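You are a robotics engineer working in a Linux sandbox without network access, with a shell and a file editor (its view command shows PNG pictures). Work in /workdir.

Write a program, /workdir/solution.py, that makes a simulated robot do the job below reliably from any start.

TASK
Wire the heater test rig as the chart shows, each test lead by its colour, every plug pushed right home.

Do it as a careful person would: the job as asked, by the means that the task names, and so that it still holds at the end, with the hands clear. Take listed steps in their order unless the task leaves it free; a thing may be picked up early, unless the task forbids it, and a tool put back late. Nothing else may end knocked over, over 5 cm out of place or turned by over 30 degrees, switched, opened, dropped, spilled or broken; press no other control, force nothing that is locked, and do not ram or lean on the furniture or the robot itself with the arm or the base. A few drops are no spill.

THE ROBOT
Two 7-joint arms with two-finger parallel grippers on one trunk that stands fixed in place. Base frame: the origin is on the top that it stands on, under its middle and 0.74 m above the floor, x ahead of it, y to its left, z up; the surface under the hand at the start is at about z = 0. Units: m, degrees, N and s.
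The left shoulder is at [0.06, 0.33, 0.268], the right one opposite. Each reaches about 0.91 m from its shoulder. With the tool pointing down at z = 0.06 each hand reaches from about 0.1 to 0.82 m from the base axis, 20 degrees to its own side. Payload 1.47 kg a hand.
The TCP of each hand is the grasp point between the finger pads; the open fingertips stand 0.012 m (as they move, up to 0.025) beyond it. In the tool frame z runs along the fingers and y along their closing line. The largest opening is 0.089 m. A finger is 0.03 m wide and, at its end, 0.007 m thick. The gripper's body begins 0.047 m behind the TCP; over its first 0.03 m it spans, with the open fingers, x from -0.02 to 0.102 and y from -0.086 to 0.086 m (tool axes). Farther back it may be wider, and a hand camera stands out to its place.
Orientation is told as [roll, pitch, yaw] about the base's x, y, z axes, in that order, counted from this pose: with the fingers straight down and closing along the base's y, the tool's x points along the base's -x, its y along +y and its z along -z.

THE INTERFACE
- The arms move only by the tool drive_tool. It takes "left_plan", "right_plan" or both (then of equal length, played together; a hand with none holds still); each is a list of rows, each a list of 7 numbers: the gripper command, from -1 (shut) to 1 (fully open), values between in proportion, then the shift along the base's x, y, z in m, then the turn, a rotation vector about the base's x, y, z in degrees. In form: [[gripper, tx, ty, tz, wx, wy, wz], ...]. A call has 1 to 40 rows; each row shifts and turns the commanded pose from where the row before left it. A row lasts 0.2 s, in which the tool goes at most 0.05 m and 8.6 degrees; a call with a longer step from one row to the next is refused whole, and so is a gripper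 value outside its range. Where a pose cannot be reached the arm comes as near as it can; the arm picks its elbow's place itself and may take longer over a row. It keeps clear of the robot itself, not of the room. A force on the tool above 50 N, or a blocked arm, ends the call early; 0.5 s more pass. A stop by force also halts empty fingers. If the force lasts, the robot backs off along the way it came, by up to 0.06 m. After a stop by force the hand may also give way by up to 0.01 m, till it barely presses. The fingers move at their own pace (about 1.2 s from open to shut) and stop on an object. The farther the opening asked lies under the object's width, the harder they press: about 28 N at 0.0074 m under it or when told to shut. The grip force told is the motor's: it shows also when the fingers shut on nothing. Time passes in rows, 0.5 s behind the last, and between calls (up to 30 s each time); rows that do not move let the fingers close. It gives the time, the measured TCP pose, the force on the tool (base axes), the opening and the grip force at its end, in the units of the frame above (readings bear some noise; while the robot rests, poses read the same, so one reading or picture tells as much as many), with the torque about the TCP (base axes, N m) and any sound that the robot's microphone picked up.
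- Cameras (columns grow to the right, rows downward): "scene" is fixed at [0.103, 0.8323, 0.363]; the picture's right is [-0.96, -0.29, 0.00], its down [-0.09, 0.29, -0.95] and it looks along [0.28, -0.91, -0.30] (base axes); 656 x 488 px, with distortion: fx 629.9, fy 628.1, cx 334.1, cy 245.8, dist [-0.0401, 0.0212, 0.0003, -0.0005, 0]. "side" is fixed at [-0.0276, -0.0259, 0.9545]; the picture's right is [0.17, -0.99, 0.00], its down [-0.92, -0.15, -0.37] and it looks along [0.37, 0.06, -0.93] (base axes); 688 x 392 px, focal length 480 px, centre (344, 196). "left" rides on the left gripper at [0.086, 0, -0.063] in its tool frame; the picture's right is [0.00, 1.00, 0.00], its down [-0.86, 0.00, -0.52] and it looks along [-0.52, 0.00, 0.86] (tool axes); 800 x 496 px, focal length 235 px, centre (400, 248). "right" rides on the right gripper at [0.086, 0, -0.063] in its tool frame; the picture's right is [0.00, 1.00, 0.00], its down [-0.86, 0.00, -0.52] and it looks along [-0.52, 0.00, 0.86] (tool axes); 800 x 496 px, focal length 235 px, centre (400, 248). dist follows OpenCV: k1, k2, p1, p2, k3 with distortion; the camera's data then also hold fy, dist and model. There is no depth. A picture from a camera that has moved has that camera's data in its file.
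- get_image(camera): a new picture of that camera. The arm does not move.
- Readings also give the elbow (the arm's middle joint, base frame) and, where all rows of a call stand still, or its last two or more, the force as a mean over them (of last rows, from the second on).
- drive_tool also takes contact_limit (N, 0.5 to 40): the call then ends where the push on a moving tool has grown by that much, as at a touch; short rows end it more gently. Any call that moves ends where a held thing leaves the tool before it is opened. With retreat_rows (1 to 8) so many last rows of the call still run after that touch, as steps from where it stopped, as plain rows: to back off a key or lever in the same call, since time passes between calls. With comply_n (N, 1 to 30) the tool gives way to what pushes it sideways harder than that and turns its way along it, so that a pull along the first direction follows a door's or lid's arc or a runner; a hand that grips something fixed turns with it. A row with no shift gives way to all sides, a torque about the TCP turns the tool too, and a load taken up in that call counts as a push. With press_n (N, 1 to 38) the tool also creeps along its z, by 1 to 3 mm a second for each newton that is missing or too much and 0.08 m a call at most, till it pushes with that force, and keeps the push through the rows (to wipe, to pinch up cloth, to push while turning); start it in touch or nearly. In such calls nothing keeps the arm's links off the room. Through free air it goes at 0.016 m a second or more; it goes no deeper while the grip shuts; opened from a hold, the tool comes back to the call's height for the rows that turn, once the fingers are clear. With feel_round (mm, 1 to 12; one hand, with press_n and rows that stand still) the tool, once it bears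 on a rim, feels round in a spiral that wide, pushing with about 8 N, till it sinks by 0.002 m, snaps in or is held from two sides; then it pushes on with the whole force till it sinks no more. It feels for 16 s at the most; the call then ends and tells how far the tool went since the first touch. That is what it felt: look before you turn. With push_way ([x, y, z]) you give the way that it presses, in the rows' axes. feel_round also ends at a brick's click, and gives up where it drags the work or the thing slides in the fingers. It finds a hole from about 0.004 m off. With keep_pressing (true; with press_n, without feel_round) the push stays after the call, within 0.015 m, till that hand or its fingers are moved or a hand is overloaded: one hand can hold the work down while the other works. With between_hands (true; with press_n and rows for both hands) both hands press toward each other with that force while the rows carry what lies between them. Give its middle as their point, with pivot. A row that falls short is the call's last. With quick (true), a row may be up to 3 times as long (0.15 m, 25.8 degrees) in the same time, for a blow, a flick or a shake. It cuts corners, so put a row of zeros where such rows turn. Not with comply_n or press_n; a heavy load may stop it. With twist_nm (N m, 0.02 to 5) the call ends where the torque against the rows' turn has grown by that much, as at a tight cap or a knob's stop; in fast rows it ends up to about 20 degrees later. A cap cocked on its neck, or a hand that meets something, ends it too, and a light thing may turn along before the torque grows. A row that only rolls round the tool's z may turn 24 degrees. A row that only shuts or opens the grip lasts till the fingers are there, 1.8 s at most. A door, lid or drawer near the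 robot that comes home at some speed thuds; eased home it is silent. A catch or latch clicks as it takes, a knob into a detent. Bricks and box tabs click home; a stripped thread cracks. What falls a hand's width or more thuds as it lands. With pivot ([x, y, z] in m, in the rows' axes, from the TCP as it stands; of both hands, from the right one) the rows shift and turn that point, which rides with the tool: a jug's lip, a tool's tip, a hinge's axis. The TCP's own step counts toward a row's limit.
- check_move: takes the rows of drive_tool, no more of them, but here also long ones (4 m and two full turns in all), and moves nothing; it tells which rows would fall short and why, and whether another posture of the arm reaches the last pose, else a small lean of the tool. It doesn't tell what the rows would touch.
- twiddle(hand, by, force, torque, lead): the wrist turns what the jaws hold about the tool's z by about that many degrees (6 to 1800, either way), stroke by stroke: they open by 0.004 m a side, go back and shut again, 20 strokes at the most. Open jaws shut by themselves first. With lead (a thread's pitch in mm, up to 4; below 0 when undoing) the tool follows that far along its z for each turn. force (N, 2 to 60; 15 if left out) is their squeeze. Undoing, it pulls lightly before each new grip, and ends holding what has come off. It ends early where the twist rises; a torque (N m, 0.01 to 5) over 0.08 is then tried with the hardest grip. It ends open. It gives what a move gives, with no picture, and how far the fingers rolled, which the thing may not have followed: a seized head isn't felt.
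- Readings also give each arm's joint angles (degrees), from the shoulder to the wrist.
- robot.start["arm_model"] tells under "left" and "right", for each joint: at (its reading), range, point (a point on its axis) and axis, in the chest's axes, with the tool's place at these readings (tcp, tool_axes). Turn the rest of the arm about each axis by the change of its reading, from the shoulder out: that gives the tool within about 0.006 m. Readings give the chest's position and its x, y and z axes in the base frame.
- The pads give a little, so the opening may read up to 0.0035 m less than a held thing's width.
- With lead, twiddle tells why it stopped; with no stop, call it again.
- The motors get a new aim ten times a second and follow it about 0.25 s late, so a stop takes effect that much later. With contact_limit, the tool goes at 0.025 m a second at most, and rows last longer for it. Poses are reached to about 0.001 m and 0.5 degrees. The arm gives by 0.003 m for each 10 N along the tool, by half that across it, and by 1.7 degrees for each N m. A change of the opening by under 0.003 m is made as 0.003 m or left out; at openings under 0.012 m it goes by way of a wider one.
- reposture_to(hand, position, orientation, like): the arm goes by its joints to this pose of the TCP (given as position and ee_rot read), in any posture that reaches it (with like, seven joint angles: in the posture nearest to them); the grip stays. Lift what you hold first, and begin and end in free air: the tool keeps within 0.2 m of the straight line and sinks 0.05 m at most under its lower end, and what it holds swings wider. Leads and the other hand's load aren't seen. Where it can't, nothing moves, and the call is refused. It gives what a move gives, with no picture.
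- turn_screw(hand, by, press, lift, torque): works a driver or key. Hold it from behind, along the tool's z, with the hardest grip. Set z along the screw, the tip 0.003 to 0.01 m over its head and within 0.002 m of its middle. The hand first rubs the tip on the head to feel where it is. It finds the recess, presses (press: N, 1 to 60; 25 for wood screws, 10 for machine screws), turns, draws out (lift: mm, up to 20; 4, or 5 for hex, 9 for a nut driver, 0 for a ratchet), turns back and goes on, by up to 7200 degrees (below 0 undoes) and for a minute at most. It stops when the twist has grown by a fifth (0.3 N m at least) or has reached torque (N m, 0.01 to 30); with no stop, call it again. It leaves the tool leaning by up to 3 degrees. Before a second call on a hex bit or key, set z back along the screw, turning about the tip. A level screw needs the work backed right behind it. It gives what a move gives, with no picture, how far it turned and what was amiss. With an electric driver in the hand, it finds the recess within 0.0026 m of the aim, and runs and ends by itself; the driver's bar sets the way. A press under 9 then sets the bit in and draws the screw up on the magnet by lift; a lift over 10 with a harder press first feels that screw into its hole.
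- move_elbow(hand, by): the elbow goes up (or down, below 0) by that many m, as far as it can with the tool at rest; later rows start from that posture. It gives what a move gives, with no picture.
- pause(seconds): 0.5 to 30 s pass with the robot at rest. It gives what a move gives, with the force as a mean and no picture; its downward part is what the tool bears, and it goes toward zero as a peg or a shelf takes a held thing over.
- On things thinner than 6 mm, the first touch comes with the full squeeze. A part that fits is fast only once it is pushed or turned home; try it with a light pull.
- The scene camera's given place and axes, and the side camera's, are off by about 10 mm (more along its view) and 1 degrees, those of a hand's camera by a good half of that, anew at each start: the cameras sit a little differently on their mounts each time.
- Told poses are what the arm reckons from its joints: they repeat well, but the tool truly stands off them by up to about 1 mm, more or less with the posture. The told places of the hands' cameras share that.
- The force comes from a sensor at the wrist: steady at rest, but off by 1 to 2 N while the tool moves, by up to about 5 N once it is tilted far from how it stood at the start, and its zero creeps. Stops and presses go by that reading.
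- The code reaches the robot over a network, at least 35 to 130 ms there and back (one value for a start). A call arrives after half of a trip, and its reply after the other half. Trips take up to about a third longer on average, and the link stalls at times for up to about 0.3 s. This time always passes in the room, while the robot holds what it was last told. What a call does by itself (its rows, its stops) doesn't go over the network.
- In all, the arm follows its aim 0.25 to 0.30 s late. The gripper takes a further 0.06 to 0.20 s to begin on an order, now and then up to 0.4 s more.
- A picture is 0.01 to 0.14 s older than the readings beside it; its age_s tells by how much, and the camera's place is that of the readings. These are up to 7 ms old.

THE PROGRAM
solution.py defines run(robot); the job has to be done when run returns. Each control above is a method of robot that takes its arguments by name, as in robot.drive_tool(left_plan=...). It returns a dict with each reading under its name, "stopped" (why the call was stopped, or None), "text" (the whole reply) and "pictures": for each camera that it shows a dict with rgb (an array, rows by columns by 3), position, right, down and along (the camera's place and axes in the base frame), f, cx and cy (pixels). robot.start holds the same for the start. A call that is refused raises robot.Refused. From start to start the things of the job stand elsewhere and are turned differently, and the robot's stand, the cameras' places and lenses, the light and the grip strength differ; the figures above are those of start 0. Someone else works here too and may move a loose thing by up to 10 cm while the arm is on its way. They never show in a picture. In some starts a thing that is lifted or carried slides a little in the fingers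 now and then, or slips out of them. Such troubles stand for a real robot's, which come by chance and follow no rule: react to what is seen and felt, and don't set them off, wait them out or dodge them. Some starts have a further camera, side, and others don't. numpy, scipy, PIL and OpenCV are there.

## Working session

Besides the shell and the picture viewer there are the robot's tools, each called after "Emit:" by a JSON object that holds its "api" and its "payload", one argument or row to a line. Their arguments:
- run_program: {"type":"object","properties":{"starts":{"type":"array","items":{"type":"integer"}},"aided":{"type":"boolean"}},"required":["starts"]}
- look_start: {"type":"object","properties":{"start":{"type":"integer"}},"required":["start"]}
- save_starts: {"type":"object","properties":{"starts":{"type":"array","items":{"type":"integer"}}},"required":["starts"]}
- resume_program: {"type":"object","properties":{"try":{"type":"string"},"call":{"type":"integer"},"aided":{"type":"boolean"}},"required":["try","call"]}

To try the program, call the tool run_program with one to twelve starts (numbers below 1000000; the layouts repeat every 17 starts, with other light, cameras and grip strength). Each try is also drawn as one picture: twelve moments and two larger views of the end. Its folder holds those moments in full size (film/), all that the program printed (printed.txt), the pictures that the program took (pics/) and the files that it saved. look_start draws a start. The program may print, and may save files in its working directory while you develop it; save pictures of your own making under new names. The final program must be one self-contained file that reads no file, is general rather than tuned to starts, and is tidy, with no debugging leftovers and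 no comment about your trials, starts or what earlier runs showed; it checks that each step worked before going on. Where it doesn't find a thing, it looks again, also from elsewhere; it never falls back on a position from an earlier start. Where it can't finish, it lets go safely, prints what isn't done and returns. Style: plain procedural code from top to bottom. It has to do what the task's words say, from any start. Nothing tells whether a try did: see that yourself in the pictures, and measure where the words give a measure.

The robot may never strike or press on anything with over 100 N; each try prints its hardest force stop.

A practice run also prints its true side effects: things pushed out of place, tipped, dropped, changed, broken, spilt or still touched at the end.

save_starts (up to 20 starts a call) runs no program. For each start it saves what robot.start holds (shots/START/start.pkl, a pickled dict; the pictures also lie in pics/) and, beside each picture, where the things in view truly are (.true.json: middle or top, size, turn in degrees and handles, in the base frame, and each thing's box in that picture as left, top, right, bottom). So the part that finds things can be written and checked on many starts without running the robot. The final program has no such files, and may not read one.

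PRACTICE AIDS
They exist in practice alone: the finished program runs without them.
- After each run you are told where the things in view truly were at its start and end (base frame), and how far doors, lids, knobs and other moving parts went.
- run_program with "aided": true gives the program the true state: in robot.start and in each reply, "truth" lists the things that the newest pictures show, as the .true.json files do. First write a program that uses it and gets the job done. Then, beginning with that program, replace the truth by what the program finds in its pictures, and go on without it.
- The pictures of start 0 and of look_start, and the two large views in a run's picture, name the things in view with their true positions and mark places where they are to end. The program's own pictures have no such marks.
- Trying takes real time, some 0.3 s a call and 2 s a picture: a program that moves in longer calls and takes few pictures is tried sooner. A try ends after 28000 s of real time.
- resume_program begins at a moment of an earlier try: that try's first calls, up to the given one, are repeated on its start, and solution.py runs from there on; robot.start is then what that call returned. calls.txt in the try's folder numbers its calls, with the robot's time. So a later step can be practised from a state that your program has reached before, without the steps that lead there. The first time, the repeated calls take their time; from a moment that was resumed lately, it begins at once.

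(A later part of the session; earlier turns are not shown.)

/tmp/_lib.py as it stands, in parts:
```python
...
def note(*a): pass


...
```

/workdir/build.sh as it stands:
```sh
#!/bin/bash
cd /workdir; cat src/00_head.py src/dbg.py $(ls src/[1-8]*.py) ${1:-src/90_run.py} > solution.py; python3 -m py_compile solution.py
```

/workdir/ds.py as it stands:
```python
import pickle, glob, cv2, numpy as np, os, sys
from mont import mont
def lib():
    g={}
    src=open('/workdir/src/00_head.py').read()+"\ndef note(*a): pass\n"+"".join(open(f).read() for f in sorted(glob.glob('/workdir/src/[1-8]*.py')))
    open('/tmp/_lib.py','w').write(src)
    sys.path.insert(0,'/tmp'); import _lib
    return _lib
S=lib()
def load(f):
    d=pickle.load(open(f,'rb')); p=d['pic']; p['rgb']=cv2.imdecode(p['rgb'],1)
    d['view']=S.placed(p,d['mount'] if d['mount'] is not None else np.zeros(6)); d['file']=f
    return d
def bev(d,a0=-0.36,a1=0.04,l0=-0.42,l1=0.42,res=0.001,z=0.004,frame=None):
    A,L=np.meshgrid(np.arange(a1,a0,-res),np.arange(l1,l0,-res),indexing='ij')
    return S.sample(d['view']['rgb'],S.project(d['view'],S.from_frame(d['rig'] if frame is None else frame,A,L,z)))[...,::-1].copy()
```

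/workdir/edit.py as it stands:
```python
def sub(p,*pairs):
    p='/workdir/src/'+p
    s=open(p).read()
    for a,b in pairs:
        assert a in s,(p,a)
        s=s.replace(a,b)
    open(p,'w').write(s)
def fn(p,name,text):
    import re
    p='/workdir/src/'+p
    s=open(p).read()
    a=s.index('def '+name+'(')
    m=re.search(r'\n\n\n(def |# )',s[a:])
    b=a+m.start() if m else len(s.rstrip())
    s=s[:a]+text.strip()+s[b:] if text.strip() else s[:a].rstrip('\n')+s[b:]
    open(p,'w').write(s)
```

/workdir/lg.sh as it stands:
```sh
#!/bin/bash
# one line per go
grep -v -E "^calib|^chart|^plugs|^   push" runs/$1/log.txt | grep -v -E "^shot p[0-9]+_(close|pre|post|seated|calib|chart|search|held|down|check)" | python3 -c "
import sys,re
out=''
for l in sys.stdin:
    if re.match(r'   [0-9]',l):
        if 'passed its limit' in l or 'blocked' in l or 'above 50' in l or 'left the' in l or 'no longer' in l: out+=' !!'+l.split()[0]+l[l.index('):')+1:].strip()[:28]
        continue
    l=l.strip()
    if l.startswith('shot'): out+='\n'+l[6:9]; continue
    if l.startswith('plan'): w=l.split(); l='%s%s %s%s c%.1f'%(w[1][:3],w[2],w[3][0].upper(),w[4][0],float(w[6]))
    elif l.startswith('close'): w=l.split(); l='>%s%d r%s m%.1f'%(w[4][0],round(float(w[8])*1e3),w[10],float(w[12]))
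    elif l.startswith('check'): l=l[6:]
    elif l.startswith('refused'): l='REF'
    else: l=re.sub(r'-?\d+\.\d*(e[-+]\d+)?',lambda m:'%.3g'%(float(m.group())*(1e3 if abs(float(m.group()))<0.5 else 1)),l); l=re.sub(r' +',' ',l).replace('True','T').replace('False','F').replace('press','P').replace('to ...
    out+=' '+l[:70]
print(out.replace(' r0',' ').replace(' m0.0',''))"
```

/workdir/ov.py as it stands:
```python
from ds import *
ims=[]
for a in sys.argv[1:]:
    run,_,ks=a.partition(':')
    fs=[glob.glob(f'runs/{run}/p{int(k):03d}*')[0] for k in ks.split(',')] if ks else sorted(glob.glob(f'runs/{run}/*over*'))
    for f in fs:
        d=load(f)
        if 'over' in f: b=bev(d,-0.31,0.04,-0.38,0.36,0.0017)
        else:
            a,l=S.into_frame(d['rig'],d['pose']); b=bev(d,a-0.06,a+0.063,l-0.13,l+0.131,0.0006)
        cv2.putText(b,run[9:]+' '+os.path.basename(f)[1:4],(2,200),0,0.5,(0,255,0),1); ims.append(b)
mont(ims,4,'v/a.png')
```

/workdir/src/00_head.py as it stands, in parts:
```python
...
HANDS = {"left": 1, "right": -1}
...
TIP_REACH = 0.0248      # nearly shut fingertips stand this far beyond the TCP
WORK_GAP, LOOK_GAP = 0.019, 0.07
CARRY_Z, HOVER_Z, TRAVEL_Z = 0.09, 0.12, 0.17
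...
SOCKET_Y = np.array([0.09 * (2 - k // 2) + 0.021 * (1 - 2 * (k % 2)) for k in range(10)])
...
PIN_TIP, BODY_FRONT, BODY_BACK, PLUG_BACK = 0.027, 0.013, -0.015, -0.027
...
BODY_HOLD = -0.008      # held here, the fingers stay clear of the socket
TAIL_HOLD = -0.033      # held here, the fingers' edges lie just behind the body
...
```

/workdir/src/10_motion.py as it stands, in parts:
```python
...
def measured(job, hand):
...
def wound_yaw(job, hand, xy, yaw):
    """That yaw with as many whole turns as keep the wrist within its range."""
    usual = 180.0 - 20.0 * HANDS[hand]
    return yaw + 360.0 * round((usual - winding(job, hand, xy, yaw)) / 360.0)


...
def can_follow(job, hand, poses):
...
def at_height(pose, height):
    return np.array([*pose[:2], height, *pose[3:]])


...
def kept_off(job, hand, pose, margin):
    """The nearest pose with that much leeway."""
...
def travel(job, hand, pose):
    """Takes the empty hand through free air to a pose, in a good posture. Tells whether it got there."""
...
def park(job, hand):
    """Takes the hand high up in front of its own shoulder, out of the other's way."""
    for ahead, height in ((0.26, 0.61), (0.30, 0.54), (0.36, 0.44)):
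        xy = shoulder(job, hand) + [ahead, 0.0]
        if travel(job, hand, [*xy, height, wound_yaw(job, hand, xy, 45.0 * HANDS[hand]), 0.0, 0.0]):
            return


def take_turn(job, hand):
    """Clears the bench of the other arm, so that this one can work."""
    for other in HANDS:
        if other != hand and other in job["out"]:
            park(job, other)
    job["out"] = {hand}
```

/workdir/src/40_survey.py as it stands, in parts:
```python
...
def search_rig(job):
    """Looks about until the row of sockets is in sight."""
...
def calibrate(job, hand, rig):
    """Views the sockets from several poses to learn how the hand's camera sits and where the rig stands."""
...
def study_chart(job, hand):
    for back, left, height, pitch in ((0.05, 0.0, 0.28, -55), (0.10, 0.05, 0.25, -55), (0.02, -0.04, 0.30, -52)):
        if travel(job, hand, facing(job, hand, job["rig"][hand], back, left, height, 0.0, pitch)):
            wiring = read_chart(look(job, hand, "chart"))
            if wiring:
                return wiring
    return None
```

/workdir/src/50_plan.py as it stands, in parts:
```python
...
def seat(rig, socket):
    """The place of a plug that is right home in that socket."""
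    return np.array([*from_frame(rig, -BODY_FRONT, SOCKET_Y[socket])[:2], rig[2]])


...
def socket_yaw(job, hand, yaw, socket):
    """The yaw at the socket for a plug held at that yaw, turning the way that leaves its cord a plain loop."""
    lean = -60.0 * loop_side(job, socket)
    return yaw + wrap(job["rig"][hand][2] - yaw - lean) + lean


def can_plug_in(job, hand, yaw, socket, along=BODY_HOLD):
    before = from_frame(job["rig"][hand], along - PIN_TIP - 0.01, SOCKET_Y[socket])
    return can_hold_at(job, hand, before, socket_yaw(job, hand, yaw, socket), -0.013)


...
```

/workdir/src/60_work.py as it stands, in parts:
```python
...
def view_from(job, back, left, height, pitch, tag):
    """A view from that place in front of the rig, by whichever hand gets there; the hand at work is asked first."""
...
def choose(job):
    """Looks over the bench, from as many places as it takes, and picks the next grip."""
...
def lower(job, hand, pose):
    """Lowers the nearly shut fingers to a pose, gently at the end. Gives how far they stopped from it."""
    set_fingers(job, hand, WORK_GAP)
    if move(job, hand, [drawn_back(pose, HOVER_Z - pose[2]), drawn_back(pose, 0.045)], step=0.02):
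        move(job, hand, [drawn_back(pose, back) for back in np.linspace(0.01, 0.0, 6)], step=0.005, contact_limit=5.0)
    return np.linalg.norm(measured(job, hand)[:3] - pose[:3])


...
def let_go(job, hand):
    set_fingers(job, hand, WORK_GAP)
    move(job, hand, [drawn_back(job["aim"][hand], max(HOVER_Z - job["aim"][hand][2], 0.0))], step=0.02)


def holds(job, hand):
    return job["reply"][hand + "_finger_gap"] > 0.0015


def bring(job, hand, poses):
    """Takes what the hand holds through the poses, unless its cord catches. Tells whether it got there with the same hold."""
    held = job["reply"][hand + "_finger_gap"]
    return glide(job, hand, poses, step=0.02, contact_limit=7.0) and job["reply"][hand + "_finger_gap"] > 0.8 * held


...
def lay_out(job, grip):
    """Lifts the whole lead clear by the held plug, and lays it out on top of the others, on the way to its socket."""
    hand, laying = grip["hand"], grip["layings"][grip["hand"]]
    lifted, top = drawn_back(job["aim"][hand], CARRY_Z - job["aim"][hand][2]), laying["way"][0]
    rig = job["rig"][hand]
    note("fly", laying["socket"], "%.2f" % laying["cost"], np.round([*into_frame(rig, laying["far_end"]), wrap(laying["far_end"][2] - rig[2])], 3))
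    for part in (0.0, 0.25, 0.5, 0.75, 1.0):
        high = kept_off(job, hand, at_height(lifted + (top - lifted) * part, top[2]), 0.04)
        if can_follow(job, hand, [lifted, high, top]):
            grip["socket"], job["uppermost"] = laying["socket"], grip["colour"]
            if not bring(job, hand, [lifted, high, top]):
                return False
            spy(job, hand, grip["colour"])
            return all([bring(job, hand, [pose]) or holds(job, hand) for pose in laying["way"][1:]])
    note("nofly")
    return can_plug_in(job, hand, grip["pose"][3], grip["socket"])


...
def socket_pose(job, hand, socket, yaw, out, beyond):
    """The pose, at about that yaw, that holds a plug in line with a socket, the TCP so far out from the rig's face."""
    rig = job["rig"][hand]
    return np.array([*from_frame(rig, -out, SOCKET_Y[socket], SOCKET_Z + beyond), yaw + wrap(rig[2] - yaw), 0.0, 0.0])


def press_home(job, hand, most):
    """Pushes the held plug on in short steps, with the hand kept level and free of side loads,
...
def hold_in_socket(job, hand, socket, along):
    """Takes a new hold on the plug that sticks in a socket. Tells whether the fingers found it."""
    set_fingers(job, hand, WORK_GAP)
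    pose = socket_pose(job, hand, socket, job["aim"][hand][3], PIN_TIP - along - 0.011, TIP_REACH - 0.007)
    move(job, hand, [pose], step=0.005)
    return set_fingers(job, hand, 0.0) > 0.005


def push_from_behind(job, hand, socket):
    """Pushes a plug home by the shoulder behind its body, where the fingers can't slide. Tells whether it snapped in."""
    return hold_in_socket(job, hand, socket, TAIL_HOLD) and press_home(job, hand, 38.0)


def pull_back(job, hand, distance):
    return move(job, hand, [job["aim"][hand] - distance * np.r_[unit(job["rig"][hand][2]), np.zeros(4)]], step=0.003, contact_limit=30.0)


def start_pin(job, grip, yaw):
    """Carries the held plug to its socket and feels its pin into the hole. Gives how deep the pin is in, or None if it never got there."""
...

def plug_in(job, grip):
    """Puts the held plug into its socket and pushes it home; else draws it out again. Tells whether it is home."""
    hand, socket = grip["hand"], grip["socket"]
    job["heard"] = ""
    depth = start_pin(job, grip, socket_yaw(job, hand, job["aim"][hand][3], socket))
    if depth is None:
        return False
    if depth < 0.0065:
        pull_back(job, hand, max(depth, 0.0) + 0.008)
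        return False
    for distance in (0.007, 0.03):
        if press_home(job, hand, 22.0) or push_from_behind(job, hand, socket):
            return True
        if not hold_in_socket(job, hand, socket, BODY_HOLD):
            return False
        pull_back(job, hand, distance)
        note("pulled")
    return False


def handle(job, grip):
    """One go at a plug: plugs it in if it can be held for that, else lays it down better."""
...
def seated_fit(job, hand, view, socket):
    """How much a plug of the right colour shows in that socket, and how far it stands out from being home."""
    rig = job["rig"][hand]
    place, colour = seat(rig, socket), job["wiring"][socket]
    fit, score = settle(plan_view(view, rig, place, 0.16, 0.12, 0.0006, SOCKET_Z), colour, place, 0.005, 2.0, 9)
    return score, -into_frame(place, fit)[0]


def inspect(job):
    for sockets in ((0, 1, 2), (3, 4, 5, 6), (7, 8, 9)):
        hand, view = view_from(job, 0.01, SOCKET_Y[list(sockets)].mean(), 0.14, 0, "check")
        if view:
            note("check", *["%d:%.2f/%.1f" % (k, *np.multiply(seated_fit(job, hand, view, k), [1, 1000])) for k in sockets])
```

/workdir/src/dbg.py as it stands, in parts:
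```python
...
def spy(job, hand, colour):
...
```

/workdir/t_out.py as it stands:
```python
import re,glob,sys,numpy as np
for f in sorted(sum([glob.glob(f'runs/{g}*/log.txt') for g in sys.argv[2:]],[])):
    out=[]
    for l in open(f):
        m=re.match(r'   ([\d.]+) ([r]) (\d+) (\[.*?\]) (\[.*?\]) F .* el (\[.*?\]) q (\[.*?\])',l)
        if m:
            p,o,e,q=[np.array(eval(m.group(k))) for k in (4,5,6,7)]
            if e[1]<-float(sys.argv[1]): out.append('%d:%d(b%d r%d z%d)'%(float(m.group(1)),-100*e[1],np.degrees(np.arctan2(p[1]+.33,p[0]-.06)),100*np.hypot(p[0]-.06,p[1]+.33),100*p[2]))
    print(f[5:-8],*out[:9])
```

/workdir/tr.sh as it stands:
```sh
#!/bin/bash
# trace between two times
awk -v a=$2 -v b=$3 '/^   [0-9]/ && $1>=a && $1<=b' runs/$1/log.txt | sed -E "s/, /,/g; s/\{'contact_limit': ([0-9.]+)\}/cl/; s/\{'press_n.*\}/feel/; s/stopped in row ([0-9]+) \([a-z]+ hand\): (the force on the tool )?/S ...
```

```bash
cd /workdir && cat > /tmp/e7.py <<'E'
import sys; sys.path.insert(0,'/workdir')
from edit import *
fn('60_work.py','plug_in','''
def plug_in(job, grip):
    """Puts the held plug into its socket and pushes it home; else draws it out again. Tells whether it stays in."""
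    hand, socket = grip["hand"], grip["socket"]
    job["heard"] = ""
    depth = start_pin(job, grip, socket_yaw(job, hand, job["aim"][hand][3], socket))
    if depth is None:
        return False
    if depth < 0.0065:
        pull_back(job, hand, max(depth, 0.0) + 0.008)
        return False
    for distance in (0.007, 0.03):
        if press_home(job, hand, 22.0) or push_from_behind(job, hand, socket):
            job["home"].add(socket)
            return True
        if not hold_in_socket(job, hand, socket, BODY_HOLD):
            return False
        came_out = pull_back(job, hand, distance) and job["reply"][hand + "_finger_gap"] > 0.0105
        note("pulled", came_out)
    return not came_out
''')
fn('60_work.py','inspect','''
def inspect(job):
    """Looks at every socket, and corrects what is noted of the plugs that are in and of those that are home."""
    for sockets in ((0, 1, 2), (3, 4, 5, 6), (7, 8, 9)):
        hand, view = view_from(job, 0.01, SOCKET_Y[list(sockets)].mean(), 0.14, 0, "check")
        for socket in sockets if view else ():
            score, proud = seated_fit(job, hand, view, socket)
            note("check", "%.0f/%.1f" % (score * 100, proud * 1000))
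            if score > 0.7:
                job["seated"].add(socket)
            elif score < 0.35:
                job["seated"].discard(socket)
            if score < 0.35 or proud > 0.002:
                job["home"].discard(socket)


def press_again(job, socket):
    """Pushes home a plug that is in its socket but may stand out."""
    for hand in sorted(job["rig"], key=lambda name: name not in job["out"]):
        rig = job["rig"][hand]
        yaw = wound_yaw(job, hand, seat(rig, socket), rig[2])
        if not can_plug_in(job, hand, yaw, socket):
            continue
        take_turn(job, hand)
        pose = socket_pose(job, hand, socket, yaw, PIN_TIP - TAIL_HOLD - 0.011, TIP_REACH - 0.007)
        job["heard"] = ""
        if travel(job, hand, kept_off(job, hand, at_height(pose, HOVER_Z), 0.0)):
            if lower(job, hand, pose) < 0.003 and push_from_behind(job, hand, socket):
                job["home"].add(socket)
            note("again", socket)
            let_go(job, hand)
            return
''')
open('src/90_run.py','w').write('''

def survey(job):
    """Finds the rig, learns how the cameras sit and reads the chart. Gives what went wrong, or None."""
    first, rig = search_rig(job)
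    if rig is None:
        return "the rig wasn't found"
    for hand in sorted(HANDS, key=lambda name: name != first):
        take_turn(job, hand)
        if calibrate(job, hand, rig):
            rig = job["rig"][hand]
            job["wiring"] = job["wiring"] or study_chart(job, hand)
    return None if job["wiring"] else "the chart couldn't be read"


def wire_up(job):
    """Plugs in what lies loose, checks the sockets, and makes good what the check finds."""
    for goes in (30, 10, 5):
        for _ in range(goes):
            grip = choose(job) if len(job["seated"]) < len(SOCKET_Y) else None
            if grip is None:
                break
            handle(job, grip)
        inspect(job)
        if len(job["home"]) == len(SOCKET_Y):
            return
        for socket in sorted(job["seated"] - job["home"]):
            press_again(job, socket)


def run(robot):
    job = {"robot": robot, "reply": robot.start, "gap": {hand: WORK_GAP for hand in HANDS}, "out": set(HANDS), "heard": "",
           "mount": {}, "rig": {}, "wiring": None, "seated": set(), "home": set(), "uppermost": None, "setbacks": []}
    job["aim"] = {hand: measured(job, hand) for hand in HANDS}
    trouble = survey(job)
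    if trouble:
        print(f"Nothing is wired: {trouble}.")
    else:
        wire_up(job)
        view_from(job, 0.12, 0.0, 0.24, 9, "over")
        for socket, colour in enumerate(job["wiring"]):
            if socket not in job["home"]:
                state = "may not be right home in" if socket in job["seated"] else "is still missing from"
                print(f"Not done: the {colour} plug {state} socket {socket + 1} from the left.")
    for hand in job["out"]:
        park(job, hand)
''')
sub('60_work.py',('''            if not bring(job, hand, [lifted, high, top]):
                return False
            spy(job, hand, grip["colour"])
            return all([bring(job, hand, [pose]) or holds(job, hand) for pose in laying["way"][1:]])''',
'''            return bring(job, hand, [lifted, high, *laying["way"]])'''),
('can_follow(job, hand, [lifted, high, top])','can_follow(job, hand, [lifted, high, *laying["way"]])'))
E
python3 /tmp/e7.py; ./build.sh; grep -n "def lay_out" -A18 src/60_work.py
```

```text
104:def lay_out(job, grip):
105-    """Lifts the whole lead clear by the held plug, and lays it out on top of the others, on the way to its socket."""
106-    hand, laying = grip["hand"], grip["layings"][grip["hand"]]
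107-    lifted, top = drawn_back(job["aim"][hand], CARRY_Z - job["aim"][hand][2]), laying["way"][0]
108-    rig = job["rig"][hand]
109-    note("fly", laying["socket"], "%.2f" % laying["cost"], np.round([*into_frame(rig, laying["far_end"]), wrap(laying["far_end"][2] - rig[2])], 3))
110-    for part in (0.0, 0.25, 0.5, 0.75, 1.0):
111-        high = kept_off(job, hand, at_height(lifted + (top - lifted) * part, top[2]), 0.04)
112-        if can_follow(job, hand, [lifted, high, *laying["way"]]):
113-            grip["socket"], job["uppermost"] = laying["socket"], grip["colour"]
114-            return bring(job, hand, [lifted, high, *laying["way"]])
115-    note("nofly")
116-    return can_plug_in(job, hand, grip["pose"][3], grip["socket"])
117-
118-
119-def lay_down(job, grip):
120-    """Sets what the hand still holds down at a better place, or else where it lay."""
121-    hand = grip["hand"]
122-    pose = resting_pose(job, grip) if holds(job, hand) else None
```

Emit:
{"api": "run_program", "payload": {
  "starts": [42,40,49,46,38,41]
}}

```text
start 42: the program ran to its end; ended at 1648 s after 801 calls; force stops 0; side effects: none; picture: runs/015_start42/film.png
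truly, at the start (base frame, m): white test lead middle [0.269, -0.18, 0.003]; white banana plug middle [0.298, 0.007, 0.006], turned 126.0 degrees; white banana plug middle [0.232, -0.365, 0.006], turned 171.0 degrees; brown test lead middle [0.231, -0.138, 0.003]; brown banana plug middle [0.263, 0.048, 0.006], turned -6.0 degrees; brown banana plug middle [0.202, -0.325, 0.006], turned 30.0 degrees; blue test lead middle [0.191, -0.156, 0.003]; blue banana plug middle [0.23, 0.029, 0.006], turned 36.0 degrees; blue banana plug middle [0.151, -0.341, 0.006], turned 127.0 degrees; yellow test lead middle [0.169, 0.038, 0.003]; yellow banana plug middle [0.183, 0.227, 0.006], turned 153.0 degrees; yellow banana plug middle [0.156, -0.15, 0.006], turned 21.0 degrees; red test lead middle [0.257, -0.04, 0.003]; red banana plug middle [0.271, 0.147, 0.006], turned 1.0 degrees; red banana plug middle [0.259, -0.227, 0.01], turned 174.0 degrees; wiring chart middle [0.523, -0.131, 0.133], turned -100.0 degrees
truly, at the end (base frame, m): white test lead middle [0.229, -0.073, 0.024]; white banana plug middle [0.326, 0.016, 0.032], turned 80.0 degrees; white banana plug middle [0.288, -0.202, 0.032], turned 80.0 degrees; brown test lead middle [0.223, 0.015, 0.022]; brown banana plug middle [0.311, -0.072, 0.032], turned 82.0 degrees; brown banana plug middle [0.335, 0.064, 0.032], turned 66.0 degrees; blue test lead middle [0.233, 0.056, 0.015]; blue banana plug middle [0.318, -0.025, 0.032], turned 86.0 degrees; blue banana plug middle [0.342, 0.105, 0.032], turned 99.0 degrees; yellow test lead middle [0.192, -0.225, 0.018]; yellow banana plug middle [0.272, -0.291, 0.032], turned -100.0 degrees; yellow banana plug middle [0.294, -0.161, 0.032], turned -122.0 degrees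; red test lead middle [0.196, -0.163, 0.012]; red banana plug middle [0.279, -0.249, 0.032], turned 67.0 degrees; red banana plug middle [0.303, -0.113, 0.032], turned 132.0 degrees

start 40: the program ran to its end; ended at 1215 s after 630 calls; force stops 0; side effects: none; picture: runs/015_start40/film.png
truly, at the start (base frame, m): white test lead middle [0.33, -0.069, 0.003]; white banana plug middle [0.369, 0.115, 0.006], turned 1.0 degrees; white banana plug middle [0.313, -0.257, 0.006], turned 132.0 degrees; brown test lead middle [0.285, -0.135, 0.003]; brown banana plug middle [0.317, 0.051, 0.006], turned 154.0 degrees; brown banana plug middle [0.26, -0.322, 0.006], turned 22.0 degrees; blue test lead middle [0.234, -0.163, 0.003]; blue banana plug middle [0.276, 0.021, 0.006], turned 35.0 degrees; blue banana plug middle [0.189, -0.347, 0.006], turned 125.0 degrees; yellow test lead middle [0.242, 0.06, 0.003]; yellow banana plug middle [0.279, 0.246, 0.006], turned 147.0 degrees; yellow banana plug middle [0.207, -0.125, 0.006], turned 14.0 degrees; red test lead middle [0.134, -0.007, 0.003]; red banana plug middle [0.207, 0.168, 0.006], turned 0.0 degrees; red banana plug middle [0.059, -0.18, 0.006], turned 126.0 degrees; wiring chart middle [0.571, -0.117, 0.133], turned -104.0 degrees
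truly, at the end (base frame, m): white test lead middle [0.331, -0.069, 0.003]; white banana plug middle [0.369, 0.115, 0.006], turned 8.0 degrees; white banana plug middle [0.313, -0.257, 0.006], turned 127.0 degrees; brown test lead middle [0.282, 0.047, 0.018]; brown banana plug middle [0.363, -0.045, 0.032], turned -93.0 degrees; brown banana plug middle [0.395, 0.09, 0.032], turned 179.0 degrees; blue test lead middle [0.293, 0.091, 0.014]; blue banana plug middle [0.405, 0.13, 0.032], turned 49.0 degrees; blue banana plug middle [0.373, 0.002, 0.032], turned -140.0 degrees; yellow test lead middle [0.229, -0.172, 0.015]; yellow banana plug middle [0.31, -0.26, 0.032], turned 60.0 degrees; yellow banana plug middle [0.342, -0.132, 0.032], turned 85.0 degrees; red test lead middle [0.248, -0.119, 0.014]; red banana plug middle [0.353, -0.085, 0.032], turned 76.0 degrees; red banana plug middle [0.32, -0.219, 0.032], turned 76.0 degrees
Not done: the white plug is still missing from socket 3 from the left.
Not done: the white plug is still missing from socket 8 from the left.

start 49: the program ran to its end; ended at 1267 s after 595 calls; force stops 1, the hardest at 86 N; side effects: none; picture: runs/015_start49/film.png
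truly, at the start (base frame, m): white test lead middle [0.472, -0.319, 0.003]; white banana plug middle [0.383, -0.153, 0.006], turned 51.0 degrees; white banana plug middle [0.561, -0.486, 0.006], turned 150.0 degrees; brown test lead middle [0.359, -0.225, 0.003]; brown banana plug middle [0.271, -0.057, 0.006], turned 178.0 degrees; brown banana plug middle [0.448, -0.392, 0.006], turned 48.0 degrees; blue test lead middle [0.425, -0.399, 0.003]; blue banana plug middle [0.325, -0.239, 0.006], turned 71.0 degrees; blue banana plug middle [0.528, -0.557, 0.006], turned 159.0 degrees; yellow test lead middle [0.316, -0.254, 0.003]; yellow banana plug middle [0.223, -0.09, 0.006], turned -178.0 degrees; yellow banana plug middle [0.412, -0.418, 0.006], turned 64.0 degrees; red test lead middle [0.379, -0.467, 0.003]; red banana plug middle [0.276, -0.309, 0.006], turned 56.0 degrees; red banana plug middle [0.482, -0.626, 0.006], turned -179.0 degrees; scrap tray middle [0.285, 0.054, 0.013], turned -59.0 degrees
truly, at the end (base frame, m): white test lead middle [0.396, -0.306, 0.014]; white banana plug middle [0.411, -0.166, 0.032], turned 105.0 degrees; white banana plug middle [0.526, -0.356, 0.032], turned 132.0 degrees; brown test lead middle [0.337, -0.236, 0.015]; brown banana plug middle [0.458, -0.243, 0.032], turned 96.0 degrees; brown banana plug middle [0.386, -0.125, 0.032], turned -148.0 degrees; blue test lead middle [0.313, -0.194, 0.016]; blue banana plug middle [0.433, -0.202, 0.032], turned 122.0 degrees; blue banana plug middle [0.365, -0.089, 0.032], turned 143.0 degrees; yellow test lead middle [0.448, -0.419, 0.016]; yellow banana plug middle [0.572, -0.433, 0.032], turned 121.0 degrees; yellow banana plug middle [0.504, -0.32, 0.032],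 turned -161.0 degrees; red test lead middle [0.43, -0.387, 0.015]; red banana plug middle [0.551, -0.397, 0.032], turned 82.0 degrees; red banana plug middle [0.479, -0.279, 0.032], turned -134.0 degrees

start 46: the program ran to its end; ended at 1003 s after 513 calls; force stops 1, the hardest at 67 N; side effects: none; picture: runs/015_start46/film.png
truly, at the start (base frame, m): white test lead middle [0.312, -0.1, 0.003]; white banana plug middle [0.322, 0.086, 0.006], turned -82.0 degrees; white banana plug middle [0.274, -0.285, 0.006], turned 42.0 degrees; brown test lead middle [0.288, -0.017, 0.003]; brown banana plug middle [0.324, 0.165, 0.006], turned -10.0 degrees; brown banana plug middle [0.27, -0.205, 0.006], turned -6.0 degrees; blue test lead middle [0.303, -0.019, 0.006]; blue banana plug middle [0.373, 0.157, 0.006], turned 159.0 degrees; blue banana plug middle [0.236, -0.196, 0.006], turned -23.0 degrees; yellow test lead middle [0.222, -0.026, 0.003]; yellow banana plug middle [0.25, 0.161, 0.006], turned 149.0 degrees; yellow banana plug middle [0.195, -0.213, 0.006], turned 17.0 degrees; red test lead middle [0.174, -0.046, 0.003]; red banana plug middle [0.211, 0.14, 0.006], turned 12.0 degrees; red banana plug middle [0.135, -0.231, 0.006], turned 137.0 degrees; wiring chart middle [0.586, -0.092, 0.133], turned -99.0 degrees
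truly, at the end (base frame, m): white test lead middle [0.287, -0.024, 0.018]; white banana plug middle [0.355, -0.146, 0.032], turned 19.0 degrees; white banana plug middle [0.389, 0.073, 0.032], turned 94.0 degrees; brown test lead middle [0.288, 0.062, 0.018]; brown banana plug middle [0.396, 0.121, 0.032], turned 37.0 degrees; brown banana plug middle [0.374, -0.016, 0.032], turned -171.0 degrees; blue test lead middle [0.296, 0.099, 0.017]; blue banana plug middle [0.402, 0.162, 0.032], turned 81.0 degrees; blue banana plug middle [0.382, 0.031, 0.032], turned 82.0 degrees; yellow test lead middle [0.253, -0.154, 0.015]; yellow banana plug middle [0.342, -0.235, 0.032], turned 70.0 degrees; yellow banana plug middle [0.361, -0.105, 0.032], turned -111.0 degrees; red test lead middle [0.26, -0.112, 0.018]; red banana plug middle [0.348, -0.194, 0.032], turned 66.0 degrees; red banana plug middle [0.368, -0.057, 0.032], turned 59.0 degrees

start 38: the program ran to its end; ended at 829 s after 441 calls; force stops 0; side effects: none; picture: runs/015_start38/film.png
truly, at the start (base frame, m): white test lead middle [0.294, -0.19, 0.003]; white banana plug middle [0.32, -0.004, 0.006], turned 3.0 degrees; white banana plug middle [0.286, -0.379, 0.006], turned 85.0 degrees; brown test lead middle [0.283, -0.077, 0.003]; brown banana plug middle [0.309, 0.11, 0.006], turned 106.0 degrees; brown banana plug middle [0.259, -0.265, 0.006], turned 10.0 degrees; blue test lead middle [0.243, -0.014, 0.003]; blue banana plug middle [0.282, 0.171, 0.006], turned 36.0 degrees; blue banana plug middle [0.203, -0.198, 0.006], turned 126.0 degrees; yellow test lead middle [0.187, -0.116, 0.003]; yellow banana plug middle [0.21, 0.072, 0.006], turned 151.0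 degrees; yellow banana plug middle [0.166, -0.304, 0.006], turned 19.0 degrees; red test lead middle [0.142, 0.016, 0.003]; red banana plug middle [0.13, 0.204, 0.006], turned 27.0 degrees; red banana plug middle [0.152, -0.173, 0.006], turned 152.0 degrees; wiring chart middle [0.56, -0.157, 0.133], turned -97.0 degrees
truly, at the end (base frame, m): white test lead middle [0.256, -0.102, 0.013]; white banana plug middle [0.326, -0.222, 0.032], turned 81.0 degrees; white banana plug middle [0.354, -0.002, 0.032], turned 84.0 degrees; brown test lead middle [0.252, -0.01, 0.015]; brown banana plug middle [0.343, -0.091, 0.032], turned 72.0 degrees; brown banana plug middle [0.36, 0.046, 0.032], turned 94.0 degrees; blue test lead middle [0.258, 0.037, 0.016]; blue banana plug middle [0.365, 0.087, 0.032], turned 60.0 degrees; blue banana plug middle [0.349, -0.044, 0.032], turned -109.0 degrees; yellow test lead middle [0.224, -0.233, 0.015]; yellow banana plug middle [0.315, -0.311, 0.032], turned 66.0 degrees; yellow banana plug middle [0.331, -0.18, 0.032], turned -27.0 degrees; red test lead middle [0.231, -0.187, 0.015]; red banana plug middle [0.337, -0.133, 0.032], turned 40.0 degrees; red banana plug middle [0.32, -0.27, 0.032], turned -111.0 degrees

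start 41: the program ran to its end; ended at 1044 s after 507 calls; force stops 0; side effects: none; picture: runs/015_start41/film.png
truly, at the start (base frame, m): white test lead middle [0.365, -0.03, 0.003]; white banana plug middle [0.411, 0.153, 0.006], turned 9.0 degrees; white banana plug middle [0.317, -0.213, 0.006], turned 108.0 degrees; brown test lead middle [0.332, -0.017, 0.003]; brown banana plug middle [0.375, 0.167, 0.006], turned 134.0 degrees; brown banana plug middle [0.287, -0.201, 0.006], turned 12.0 degrees; blue test lead middle [0.284, -0.086, 0.003]; blue banana plug middle [0.3, 0.1, 0.006], turned 133.0 degrees; blue banana plug middle [0.233, -0.268, 0.006], turned 115.0 degrees; yellow test lead middle [0.232, 0.099, 0.003]; yellow banana plug middle [0.259, 0.286, 0.006], turned 150.0 degrees; yellow banana plug middle [0.207, -0.088, 0.006], turned 17.0 degrees; red test lead middle [0.166, -0.029, 0.003]; red banana plug middle [0.223, 0.151, 0.006], turned 6.0 degrees; red banana plug middle [0.109, -0.209, 0.006], turned 131.0 degrees; wiring chart middle [0.611, -0.054, 0.133], turned -102.0 degrees
truly, at the end (base frame, m): white test lead middle [0.312, 0.009, 0.018]; white banana plug middle [0.373, -0.117, 0.032], turned 12.0 degrees; white banana plug middle [0.419, 0.1, 0.032], turned 83.0 degrees; brown test lead middle [0.316, 0.101, 0.017]; brown banana plug middle [0.4, 0.012, 0.032], turned 50.0 degrees; brown banana plug middle [0.428, 0.147, 0.032], turned 118.0 degrees; blue test lead middle [0.331, 0.158, 0.02]; blue banana plug middle [0.437, 0.188, 0.032], turned 133.0 degrees; blue banana plug middle [0.41, 0.059, 0.032], turned -50.0 degrees; yellow test lead middle [0.271, -0.119, 0.015]; yellow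 banana plug middle [0.382, -0.076, 0.032], turned -36.0 degrees; yellow banana plug middle [0.354, -0.205, 0.032], turned -159.0 degrees; red test lead middle [0.341, -0.076, 0.021]; red banana plug middle [0.363, -0.164, 0.032], turned 78.0 degrees; red banana plug middle [0.392, -0.029, 0.032], turned 78.0 degrees
```

```bash
cd /workdir; sed -i "s/^print(out.replace.*/out=re.sub(r'feel \\\\S+ off \\\\[[^]]*\\\\] P (\\\\d+) \\\\S+ T OK',r'f\\\\1 OK',out); out=re.sub(r'P (\\\\d+) \\\\S+ T OK',r'p\\\\1 OK',out); out=re.sub(r'(fly \\\\d \\\\S+) \\\\[[^]]*\\\\]',r'\\\\1',out)\nprint(out.replace(' r0',' ').replace(' m0.0','').replace('>d-8 ','').replace('  ',' '))\"/" lg.sh; for s in 42 40 49 46 38 41; do echo == $s; ./lg.sh 015_start$s | tr '\n' '~' | sed -E 's/~([0-9]{3})(~[0-9]{3})+/~\2*/g' | tr '~' '\n' | grep . | cut -c1-170; done; python3 t_out.py 0.385 015
```

```text
== 42
 REF REF
012 yel9 Ld c0.3 t 11.6 -0.1 fly 9 80 nofly lay [ -192 -40 -65.2]
014 red5 Ld c0.1 t 11.6 0.5 fly 8 110 f16 OK
016 red5 Ld c0.2 t 11.6 -0.1 f12 OK
018 whi2 Rd c0.5 r-12 t 12.5 0.2 fly 7 20 lay [-168 100 93.6]
020 yel9 Ld c0.3
021 yel9 Rd c1.3 t 11.6 0.3 fly 6 450 REF f13 OK
023 yel9 Rr c3.4 >r-8 t 11.6 0.2 lay [-108 200 72]
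025 yel9 Ld c0.2 t 11.6 0.5 lay [-144 160 51.4]
027 yel9 Ld c0.1 t 11.9 0.6 lay [-84 200 64.8 ]
029 yel9 Ld c0.9 >d-4 t 12.5 0.5 lay [-132 180 48.6 ]
031 yel9 Ld c1.8 t 12.5 0.3 lay [-180 140 52.6]
033 yel9 Ld c0.2 t 12.5 0.3 lay [-216 120 73.6 ]
035 yel9 Ld c0.4 t 11.9 0.1 lay [-168 20 82.5]
037 yel9 Ld c0.2 t 12.5 0.5 p15 OK
039 whi2 Rd c0.9 m0.8 t 11.9 4.3 fly 7 20 feel 4.6 off [ 8.7 -0.6 2.8] P 24 0 F lay None
041 blu0 Rd c0.0 t 11.6 0.2 fly 3 80 feel 0.4 off [ 11.4 -1.1 -1.7] P 25 1.1 F p17 OK
043 blu0 Rd c0.0 t 11.6 0.4 f15 OK
045 whi2 Rd c1.1 >d-4 t 11.6 0.4 fly 7 80 feel -0.3 off [ 11.1 -0.7 -2.6] P 23 -0.5 F p20 OK
047 whi2 Ld c0.5 >d-20 m1.0 t 12.5 3.7 feel 4.5 off [ 8 6.2 -0.9] P 12 18.3 F lay None
049 whi2 Ld c1.7 >d-20 r-12 t 12.5 -0.2 f15 OK
051 bro1 Rd c6.0 >d-4 m1.4 t 11.6 0.5 fly 4 40 f15 OK
053 bro1 Rd c0.0 t 11.6 0.2 p13 OK 95/-0.7 96/-1.5 92/-0.2 94/0.5 96/-1.1 97/-0.8 92/-1.8 93/-0.2 95/-4.4 96/-4.1
058
== 40
 REF
012 blu0 Ld c0.0 t 11.7 0 fly 0 50 f18 OK
014 blu3 Rd c0.3 t 11.7 0 f18 OK
016 bro4 Ld c0.5 t 11.7 -0.1 fly 1 90 p18 OK
018 bro4 Ld c0.2 >d-12 r4 t 11.7 0.1 p14 OK
020 red5 Rd c0.3 t 11.7 0.3 fly 8 0 !!446.0: the arm was blocked (upper lay [-108 280 79.8]
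022 red5 Rd c0.9 r-4 m0.1 t 12.5 2.1 fly 8 0 feel 5.8 off [9.2 0.4 3.2] P 22 0 F lay None
024 red8 Ld c0.4 >d-16 t 12.5 -0.1 fly 8 80 feel 4.6 off [ 4.9 -3 4.9] lay [-96 -160 2.34]
026 red5 Rd c0.0 t 11.7 0.6 fly 8 20 f22 OK
028 red5 Ld c0.1 t 11.7 0.3 p13 OK
030 yel6 Rd c0.1 t 11.7 0.2 fly 9 0 f15 OK
032 yel6 Ld c0.1 t 11.7 0.1 f13 OK
034 whi7 Ld c9.9
039* whi7 Ld c9.9
043* whi2 Ld c9.9 >r4 m2.0
048* 92/0.2 96/-0.6 5/-4.6 93/0.0 95/-1.6 95/-0.5 94/-2.6 10/8.4 94/-1.4 96/-4.1
055* 93/-0.0 96/-0.7 4/-4.9 93/0.3 95/-1.7 96/-0.8 94/-2.5 11/8.2 94/-1.4 96/-2.8
062* 92/0.2 97/-0.4 3/-4.9 93/0.2 95/-1.8 96/-0.6 93/-2.3 10/8.3 93/-1.2 96/-3.9
066
== 49
 REF REF REF REF
012 whi7 Rd c0.3 r8 t 12 -0.1 fly 7 280 f16 OK
014 whi2 Ld c0.3 t 11.6 0 feel 1.2 off [ 12.7 0.6 -2.9] P 23 1.4 F p12 OK
016 bro1 Ld c0.0 t 11.6 0 fly 4 140 p14 OK !!379.6: the force on the tool pass
018 bro1 Ld c0.5 >d-4 m0.5 t 11.6 0.8 f17 OK
020 yel6 Rd c0.1 t 11.6 0.6 fly 6 250 feel -1.5 off [ 4.7 -0.5 -5.9] lay [-96 280 89.4]
022 yel6 Rd c0.0 t 11.6 -0.1 fly 6 240 feel 0.4 off [ 4.4 -1.2 2.8] lay [-144 280 86.9]
024 blu3 Rd c1.8 t 11.6 0.2 fly 0 0.66 p13 OK
026 blu3 Rr c3.3 >r-8 t 11.6 0.4 lay [ -84 -40 -23.9 ]
028 blu3 Rd c0.0 t 12.5 0 f20 OK
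030 red8 Rd c0.0 t 11.6 0.5 fly 5 80 f15 OK
032 red8 Rd c0.0 t 11.6 0.3 f17 OK
034 yel9 Rd c0.2 >d-4 t 11.6 0.2 fly 6 70 feel 1.3 off [ 10.5 -0.2 -1.3] P 22 1.5 F p15 OK
036 yel9 Rd c0.0 t 12.5 0.2 f19 OK 94/0.0 96/-1.1 96/-0.4 91/0.1 93/-1.2 94/-0.2 94/-3.5 95/-0.6 93/-1.2 97/-3.0
041
== 46
012 bro1 Ld c0.0 t 11.5 0.5 fly 1 110 f22 OK
014 bro4 Rd c0.3 t 11.5 0.3 REF f14 OK
016 whi7 Ld c0.6 t 11.5 0.4 fly 2 120 p17 OK
018 whi7 Rd c0.4 t 11.5 0.8 REF f17 OK
020 yel6 Rd c0.0 t 11.5 0.6 fly 9 70 p15 OK
022 yel6 Ld c0.1 t 12.6 0.3 p13 OK
024 blu0 Lr c3.8 >r4 r-12 !!564.3: the force on the tool pass t 11.5 2.4 lay [-84 260 76.3]
026 blu0 Ld c0.0 t 11.5 0.2 fly 0 100 f18 OK
028 blu3 Rd c0.2 >r-24 m0.9 t 11.5 4.8 lay [-240 80 89.3]
030 blu3 Rd c0.6 t 11.8 0.1 f15 OK
032 red5 Rd c0.0 t 11.5 0.3 fly 8 0 feel 0.3 off [ 11 -0.3 -2 ] P 22 1.1 F p20 OK
034 red5 Ld c0.2 t 11.5 0 f13 OK 93/-0.0 96/-1.2 95/1.6 91/-0.6 95/-0.6 96/-0.8 92/-2.8 95/-1.2 94/-1.5 97/-2.8
039
== 38
 REF REF
012 whi2 Rd c0.3 r-8 t 12.1 -0.3 fly 7 130 f16 OK
014 whi2 Ld c0.1 t 12.4 0.1 p16 OK
016 bro1 Rd c0.0 t 11.5 -0.1 fly 4 90 f13 OK
018 bro1 Rd c0.2 t 11.5 0.4 p12 OK
020 red8 Ld c0.9 >d-12 t 11.5 0.2 fly 8 100 p15 OK
022 red5 Ld c0.3 t 11.5 0.2 f17 OK
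024 yel6 Ld c0.0 t 11.5 0.2 fly 9 90 f16 OK
026 yel6 Ld c0.3 t 11.5 0.1 f14 OK
028 blu0 Ld c0.2 t 11.5 0.3 fly 0 90 f17 OK
030 blu3 Ld c0.1 t 11.5 0 p16 OK 92/-0.2 95/-1.8 95/-0.5 91/-0.4 95/-1.6 95/-1.1 94/-2.6 94/-1.2 92/-0.7 97/-2.2
035
== 41
012 blu0 Ld c0.0 t 11.7 0.7 fly 0 40 f18 OK
014 blu3 Rd c0.0 t 11.7 0.3 f13 OK
016 whi7 Ld c0.3 r8 t 12.1 -0.7 fly 2 100 p15 OK
018 whi7 Rd c0.2 t 11.7 0 f13 OK
020 bro4 Ld c0.0 t 11.7 0.3 fly 1 60 f16 OK
022 bro4 Rd c0.0 t 11.7 0.1 f19 OK
024 yel9 Rd c0.0 t 11.7 0.5 fly 9 70 f14 OK
026 yel6 Ld c0.2 t 11.7 0 f17 OK
028 red5 Rd c0.0 t 11.7 0 fly 8 10 !!777.5: the arm was blocked (upper lay [-132 280 83.3]
030 red5 Rd c1.1 >d-4 m0.3 t 12.3 -0.2 fly 8 10 lay [-84 280 66.8]
032 red5 Rd c0.4 t 11.7 0.1 fly 8 10 f18 OK
034 red5 Ld c0.1 t 11.7 0 f14 OK 92/-0.6 96/-0.7 96/0.5 92/-0.4 94/-1.8 95/-0.5 90/-2.1 95/-1.9 93/-1.6 96/-3.9
039
015_start38 58:41(b49 r30 z12) 59:39(b49 r30 z12) 61:41(b51 r29 z14) 63:42(b51 r29 z17)
015_start40 60:39(b48 r30 z12) 426:43(b70 r31 z34) 429:46(b70 r28 z30) 430:43(b70 r28 z30) 434:46(b62 r28 z24) 435:42(b62 r28 z24) 439:50(b47 r28 z17) 440:49(b47 r28 z17) 446:56(b38 r24 z11)
015_start41 66:39(b48 r32 z17) 759:43(b71 r32 z34) 762:47(b70 r28 z30) 764:43(b69 r28 z30) 767:46(b59 r28 z24) 768:42(b59 r28 z24) 773:51(b45 r28 z17) 774:49(b45 r28 z17) 777:52(b43 r28 z14)
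015_start42 40:41(b61 r29 z16) 41:41(b61 r29 z17) 61:42(b55 r28 z12) 63:43(b58 r28 z13) 65:44(b58 r29 z17) 373:39(b74 r23 z7) 381:42(b74 r23 z9)
015_start46 67:39(b47 r29 z16) 366:39(b73 r25 z8) 836:39(b76 r36 z41)
015_start49 39:50(b57 r30 z16) 40:50(b57 r30 z17) 78:41(b53 r37 z28) 79:41(b52 r37 z27) 130:39(b-12 r45 z41) 776:41(b9 r28 z24) 780:44(b21 r29 z17) 843:39(b0 r36 z9) 846:42(b0 r36 z2)
```

```bash
cd /workdir && ./tr.sh 015_start41 750 778 1 150 | sed -E 's/ F \[[^]]*\] gap [0-9.]+//'; echo; ./tr.sh 015_start49 370 384 1 170; echo;  ./tr.sh 015_start46 559 568 1 170; echo; awk '/shot p026/,/shot p038/' runs/015_start42/log.txt | grep -B1 "^lay down" | grep '^  ' | sed 's/, /,/g' | cut -c1-230; grep -h "refused" runs/015*/log.txt | cut -c1-150 | sort | uniq -c
```

```text
751.3 r 9 [0.1743,0.0691,0.4181] [0.1,0.1,-162.8] el [0.13,-0.34,0.56] q [137,-17,-51,96,-14,95,69] cl  
753.8 r 9 [0.1509,0.0324,0.4181] [0.0,0.2,-100.2] el [0.2,-0.37,0.53] q [149,-34,-48,102,-25,101,21] cl  
756.1 r 2 [0.1502,0.0323,0.3775] [0.1,0.2,-100.2] el [0.21,-0.38,0.52] q [147,-37,-48,111,-27,95,23] cl  
759.5 r 4 [0.1639,-0.0238,0.3476] [0.1,0.3,-98.7] el [0.23,-0.43,0.49] q [138,-48,-42,123,-30,96,23] cl  
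762.9 r 4 [0.1551,-0.0661,0.3013] [0.1,0.2,-85.9] el [0.25,-0.47,0.45] q [136,-60,-40,136,-34,96,16] cl  
764.0 r 0 [0.1563,-0.0657,0.3014] [0.1,0.1,-86.0] el [0.3,-0.43,0.4] q [149,-70,-42,134,-41,105,25] reposture  
767.8 r 4 [0.2041,-0.0892,0.244] [0.0,-0.1,-64.3] el [0.32,-0.46,0.34] q [145,-84,-48,142,-52,109,0] cl  
768.9 r 0 [0.2037,-0.0894,0.2442] [0.0,-0.1,-64.4] el [0.34,-0.42,0.29] q [155,-93,-46,140,-56,119,7] reposture  
773.4 r 5 [0.2573,-0.1293,0.1745] [-0.1,-0.1,-39.5] el [0.3,-0.51,0.26] q [134,-98,-57,149,-65,114,-34] cl  
774.4 r 0 [0.2572,-0.1292,0.1748] [-0.1,-0.1,-39.6] el [0.3,-0.49,0.23] q [138,-103,-56,149,-66,118,-32] reposture  
777.5 r 6 [0.2648,-0.136,0.1444] [0.0,0.4,-31.8] el [0.29,-0.52,0.22] q [132,-105,-62,152,-71,116,-44] cl  STOP3 the a

370.7 l 2 [0.4467,-0.2496,0.0513] [-0.1,0.2,30.9] F [-9.8,-6.2,-0.8] gap 0.0116 el [0.22,0.1,0.38] q [54,59,3,57,-3,64,-92]   
371.7 l 2 [0.4503,-0.2477,0.0512] [-0.1,0.1,31.1] F [-9.4,-5.3,-0.7] gap 0.0116 el [0.22,0.1,0.37] q [54,59,3,56,-3,65,-92]  snap 
372.6 l 2 [0.4503,-0.2476,0.0513] [-0.2,0.2,31.0] F [-10.9,-8.4,-1.1] gap 0.0116 el [0.22,0.1,0.38] q [54,59,3,57,-3,64,-92]   
373.8 l 3 [0.4502,-0.2477,0.0511] [-0.2,-0.2,31.0] F [-2.9,-2.2,-2.1] gap 0.0116 el [0.22,0.1,0.38] q [54,59,3,57,-3,64,-92]   
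374.8 l 1 [0.4524,-0.2466,0.0524] [-0.3,-0.2,31.0] F [-0.3,0.0,-0.3] gap 0.0196 el [0.22,0.1,0.38] q [54,59,3,57,-3,64,-92]   
376.2 l 4 [0.4517,-0.2462,0.1195] [-0.2,-0.2,31.0] F [-0.6,0.0,-0.9] gap 0.0196 el [0.22,0.11,0.39] q [54,55,4,52,-3,73,-92]   
377.4 l 3 [0.4519,-0.2464,0.1693] [-0.2,-0.2,31.0] F [0.2,-0.3,-0.7] gap 0.0196 el [0.22,0.11,0.39] q [54,55,4,44,-4,81,-92]   
379.6 l 0 [0.5153,0.1341,0.4933] [-7.3,10.0,34.1] F [-0.4,-0.8,-0.1] gap 0.0196 el [0.19,0.32,0.53] q [-8,18,36,53,2,110,-118] reposture  stopped (left hand): the forc
381.8 l 8 [0.3197,0.3313,0.6061] [0.2,0.0,45.1] F [0.0,0.1,-0.6] gap 0.07 el [0.05,0.31,0.56] q [-25,-14,16,61,5,133,-141]   
383.0 l 0 [0.3601,0.3295,0.5402] [0.1,0.2,44.8] F [0.1,-0.2,-0.4] gap 0.07 el [0.02,0.28,0.56] q [-33,-21,21,82,8,118,-145] reposture  
383.8 l 1 [0.3599,0.3297,0.5402] [0.0,-0.4,45.3] F [-0.3,-0.7,-0.2] gap 0.07 el [0.02,0.28,0.56] q [-33,-21,21,82,8,118,-145]   

559.8 l 5 [0.3622,0.1665,0.0716] [-12.1,-0.2,67.9] F [-0.3,0.7,0.3] gap 0.0189 el [0.03,0.3,0.56] q [-4,-14,38,164,21,17,-97]   
563.2 l 12 [0.3715,0.1635,0.0278] [-11.8,-0.2,67.8] F [-5.9,5.0,14.0] gap 0.0196 el [0.12,0.31,0.56] q [-21,2,46,162,-18,5,-70] cl  STOP12 changed by as much as was as
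564.3 l 1 [0.3728,0.1619,0.0274] [-10.0,-0.1,67.6] F [-0.3,-1.1,4.7] gap 0.0178 el [0.12,0.31,0.56] q [-22,2,47,161,-15,8,-72]   STOP1 passed its limit at 67 N (the re
565.2 l 1 [0.3715,0.1633,0.0274] [-10.7,-0.2,67.6] F [-0.1,-0.3,2.2] gap 0.0178 el [0.12,0.31,0.56] q [-22,2,47,161,-16,7,-71]   
566.0 l 1 [0.3696,0.1636,0.0302] [-10.6,-0.2,67.6] F [-0.2,0.5,0.2] gap 0.0178 el [0.11,0.31,0.56] q [-22,0,49,162,-8,8,-77]   
567.5 l 1 [0.3699,0.1636,0.0304] [-10.6,-0.3,67.6] F [-0.2,0.5,0.5] gap 0.0115 el [0.11,0.31,0.56] q [-22,0,49,162,-8,8,-77]   

   543.0 l 4 [0.2356,-0.2674,0.0897] [-0.1,0.2,-7.4] F [0.5,-0.2,0.6] gap 0.0116 el [0.1,0.11,0.47] q [-97,-38,168,87,9,56,-119] {'contact_limit': 7.0}  
   611.4 l 4 [0.2345,-0.2678,0.0903] [0.2,-0.3,-7.5] F [0.5,0.1,0.6] gap 0.0119 el [0.1,0.11,0.47] q [-99,-38,171,87,6,56,-118] {'contact_limit': 7.0}  
   681.7 l 4 [0.2397,-0.2773,0.0911] [0.0,-0.1,-8.6] F [0.5,0.4,0.7] gap 0.0125 el [0.1,0.11,0.46] q [-99,-40,170,83,8,57,-119] {'contact_limit': 7.0}  
   751.3 l 4 [0.2338,-0.2682,0.0903] [-0.2,-0.3,-7.1] F [0.5,0.7,0.9] gap 0.0125 el [0.1,0.11,0.47] q [-99,-38,171,87,6,55,-117] {'contact_limit': 7.0}  
   820.4 l 4 [0.2332,-0.2682,0.0892] [-0.1,-0.1,-6.9] F [0.2,0.7,1.0] gap 0.0125 el [0.1,0.11,0.47] q [-99,-38,170,87,7,55,-117] {'contact_limit': 7.0}  
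   889.8 l 4 [0.2336,-0.2689,0.0897] [0.2,-0.1,-7.0] F [0.3,0.5,0.9] gap 0.0119 el [0.11,0.11,0.46] q [-100,-38,172,86,6,56,-117] {'contact_limit': 7.0}  
     12 refused it found no way there; nothing moved
```

```bash
cd /workdir && python3 ov.py 015_start40:12,34 015_start49:16,18,20,22,24 015_start46:24 015_start42:12,18,20,21,25,39,47,49; grep -h "   push" runs/015_start42/log.txt | head -5 | cut -c1-210
```

```text
   push left hand would fall short: row 11, 12 (row 11: joint 1 at its end (1 is at the shoulder); short by 0.078 m and 2.0 degrees; another posture of the arm reaches the last pose) [[0.16, -0.14, 0.09, 264.65
   push left hand would fall short: row 10, 11 (row 10: joint 1 at its end (1 is at the shoulder); short by 0.078 m and 1.0 degrees; another posture of the arm reaches the last pose) [[0.16, -0.14, 0.09, 264.65
   push left hand would fall short: row 10, 11 (row 10: joint 1 at its end (1 is at the shoulder); short by 0.078 m and 1.0 degrees; another posture of the arm reaches the last pose) [[0.16, -0.14, 0.09, 264.65
   push left hand would fall short: row 10, 11 (row 10: joint 1 at its end (1 is at the shoulder); short by 0.078 m and 1.0 degrees; another posture of the arm reaches the last pose) [[0.16, -0.14, 0.09, 264.65
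   push left hand would fall short: row 11, 12 (row 11: joint 1 at its end (1 is at the shoulder); short by 0.078 m and 1.0 degrees; another posture of the arm reaches the last pose) [[0.16, -0.14, 0.09, 264.65
```

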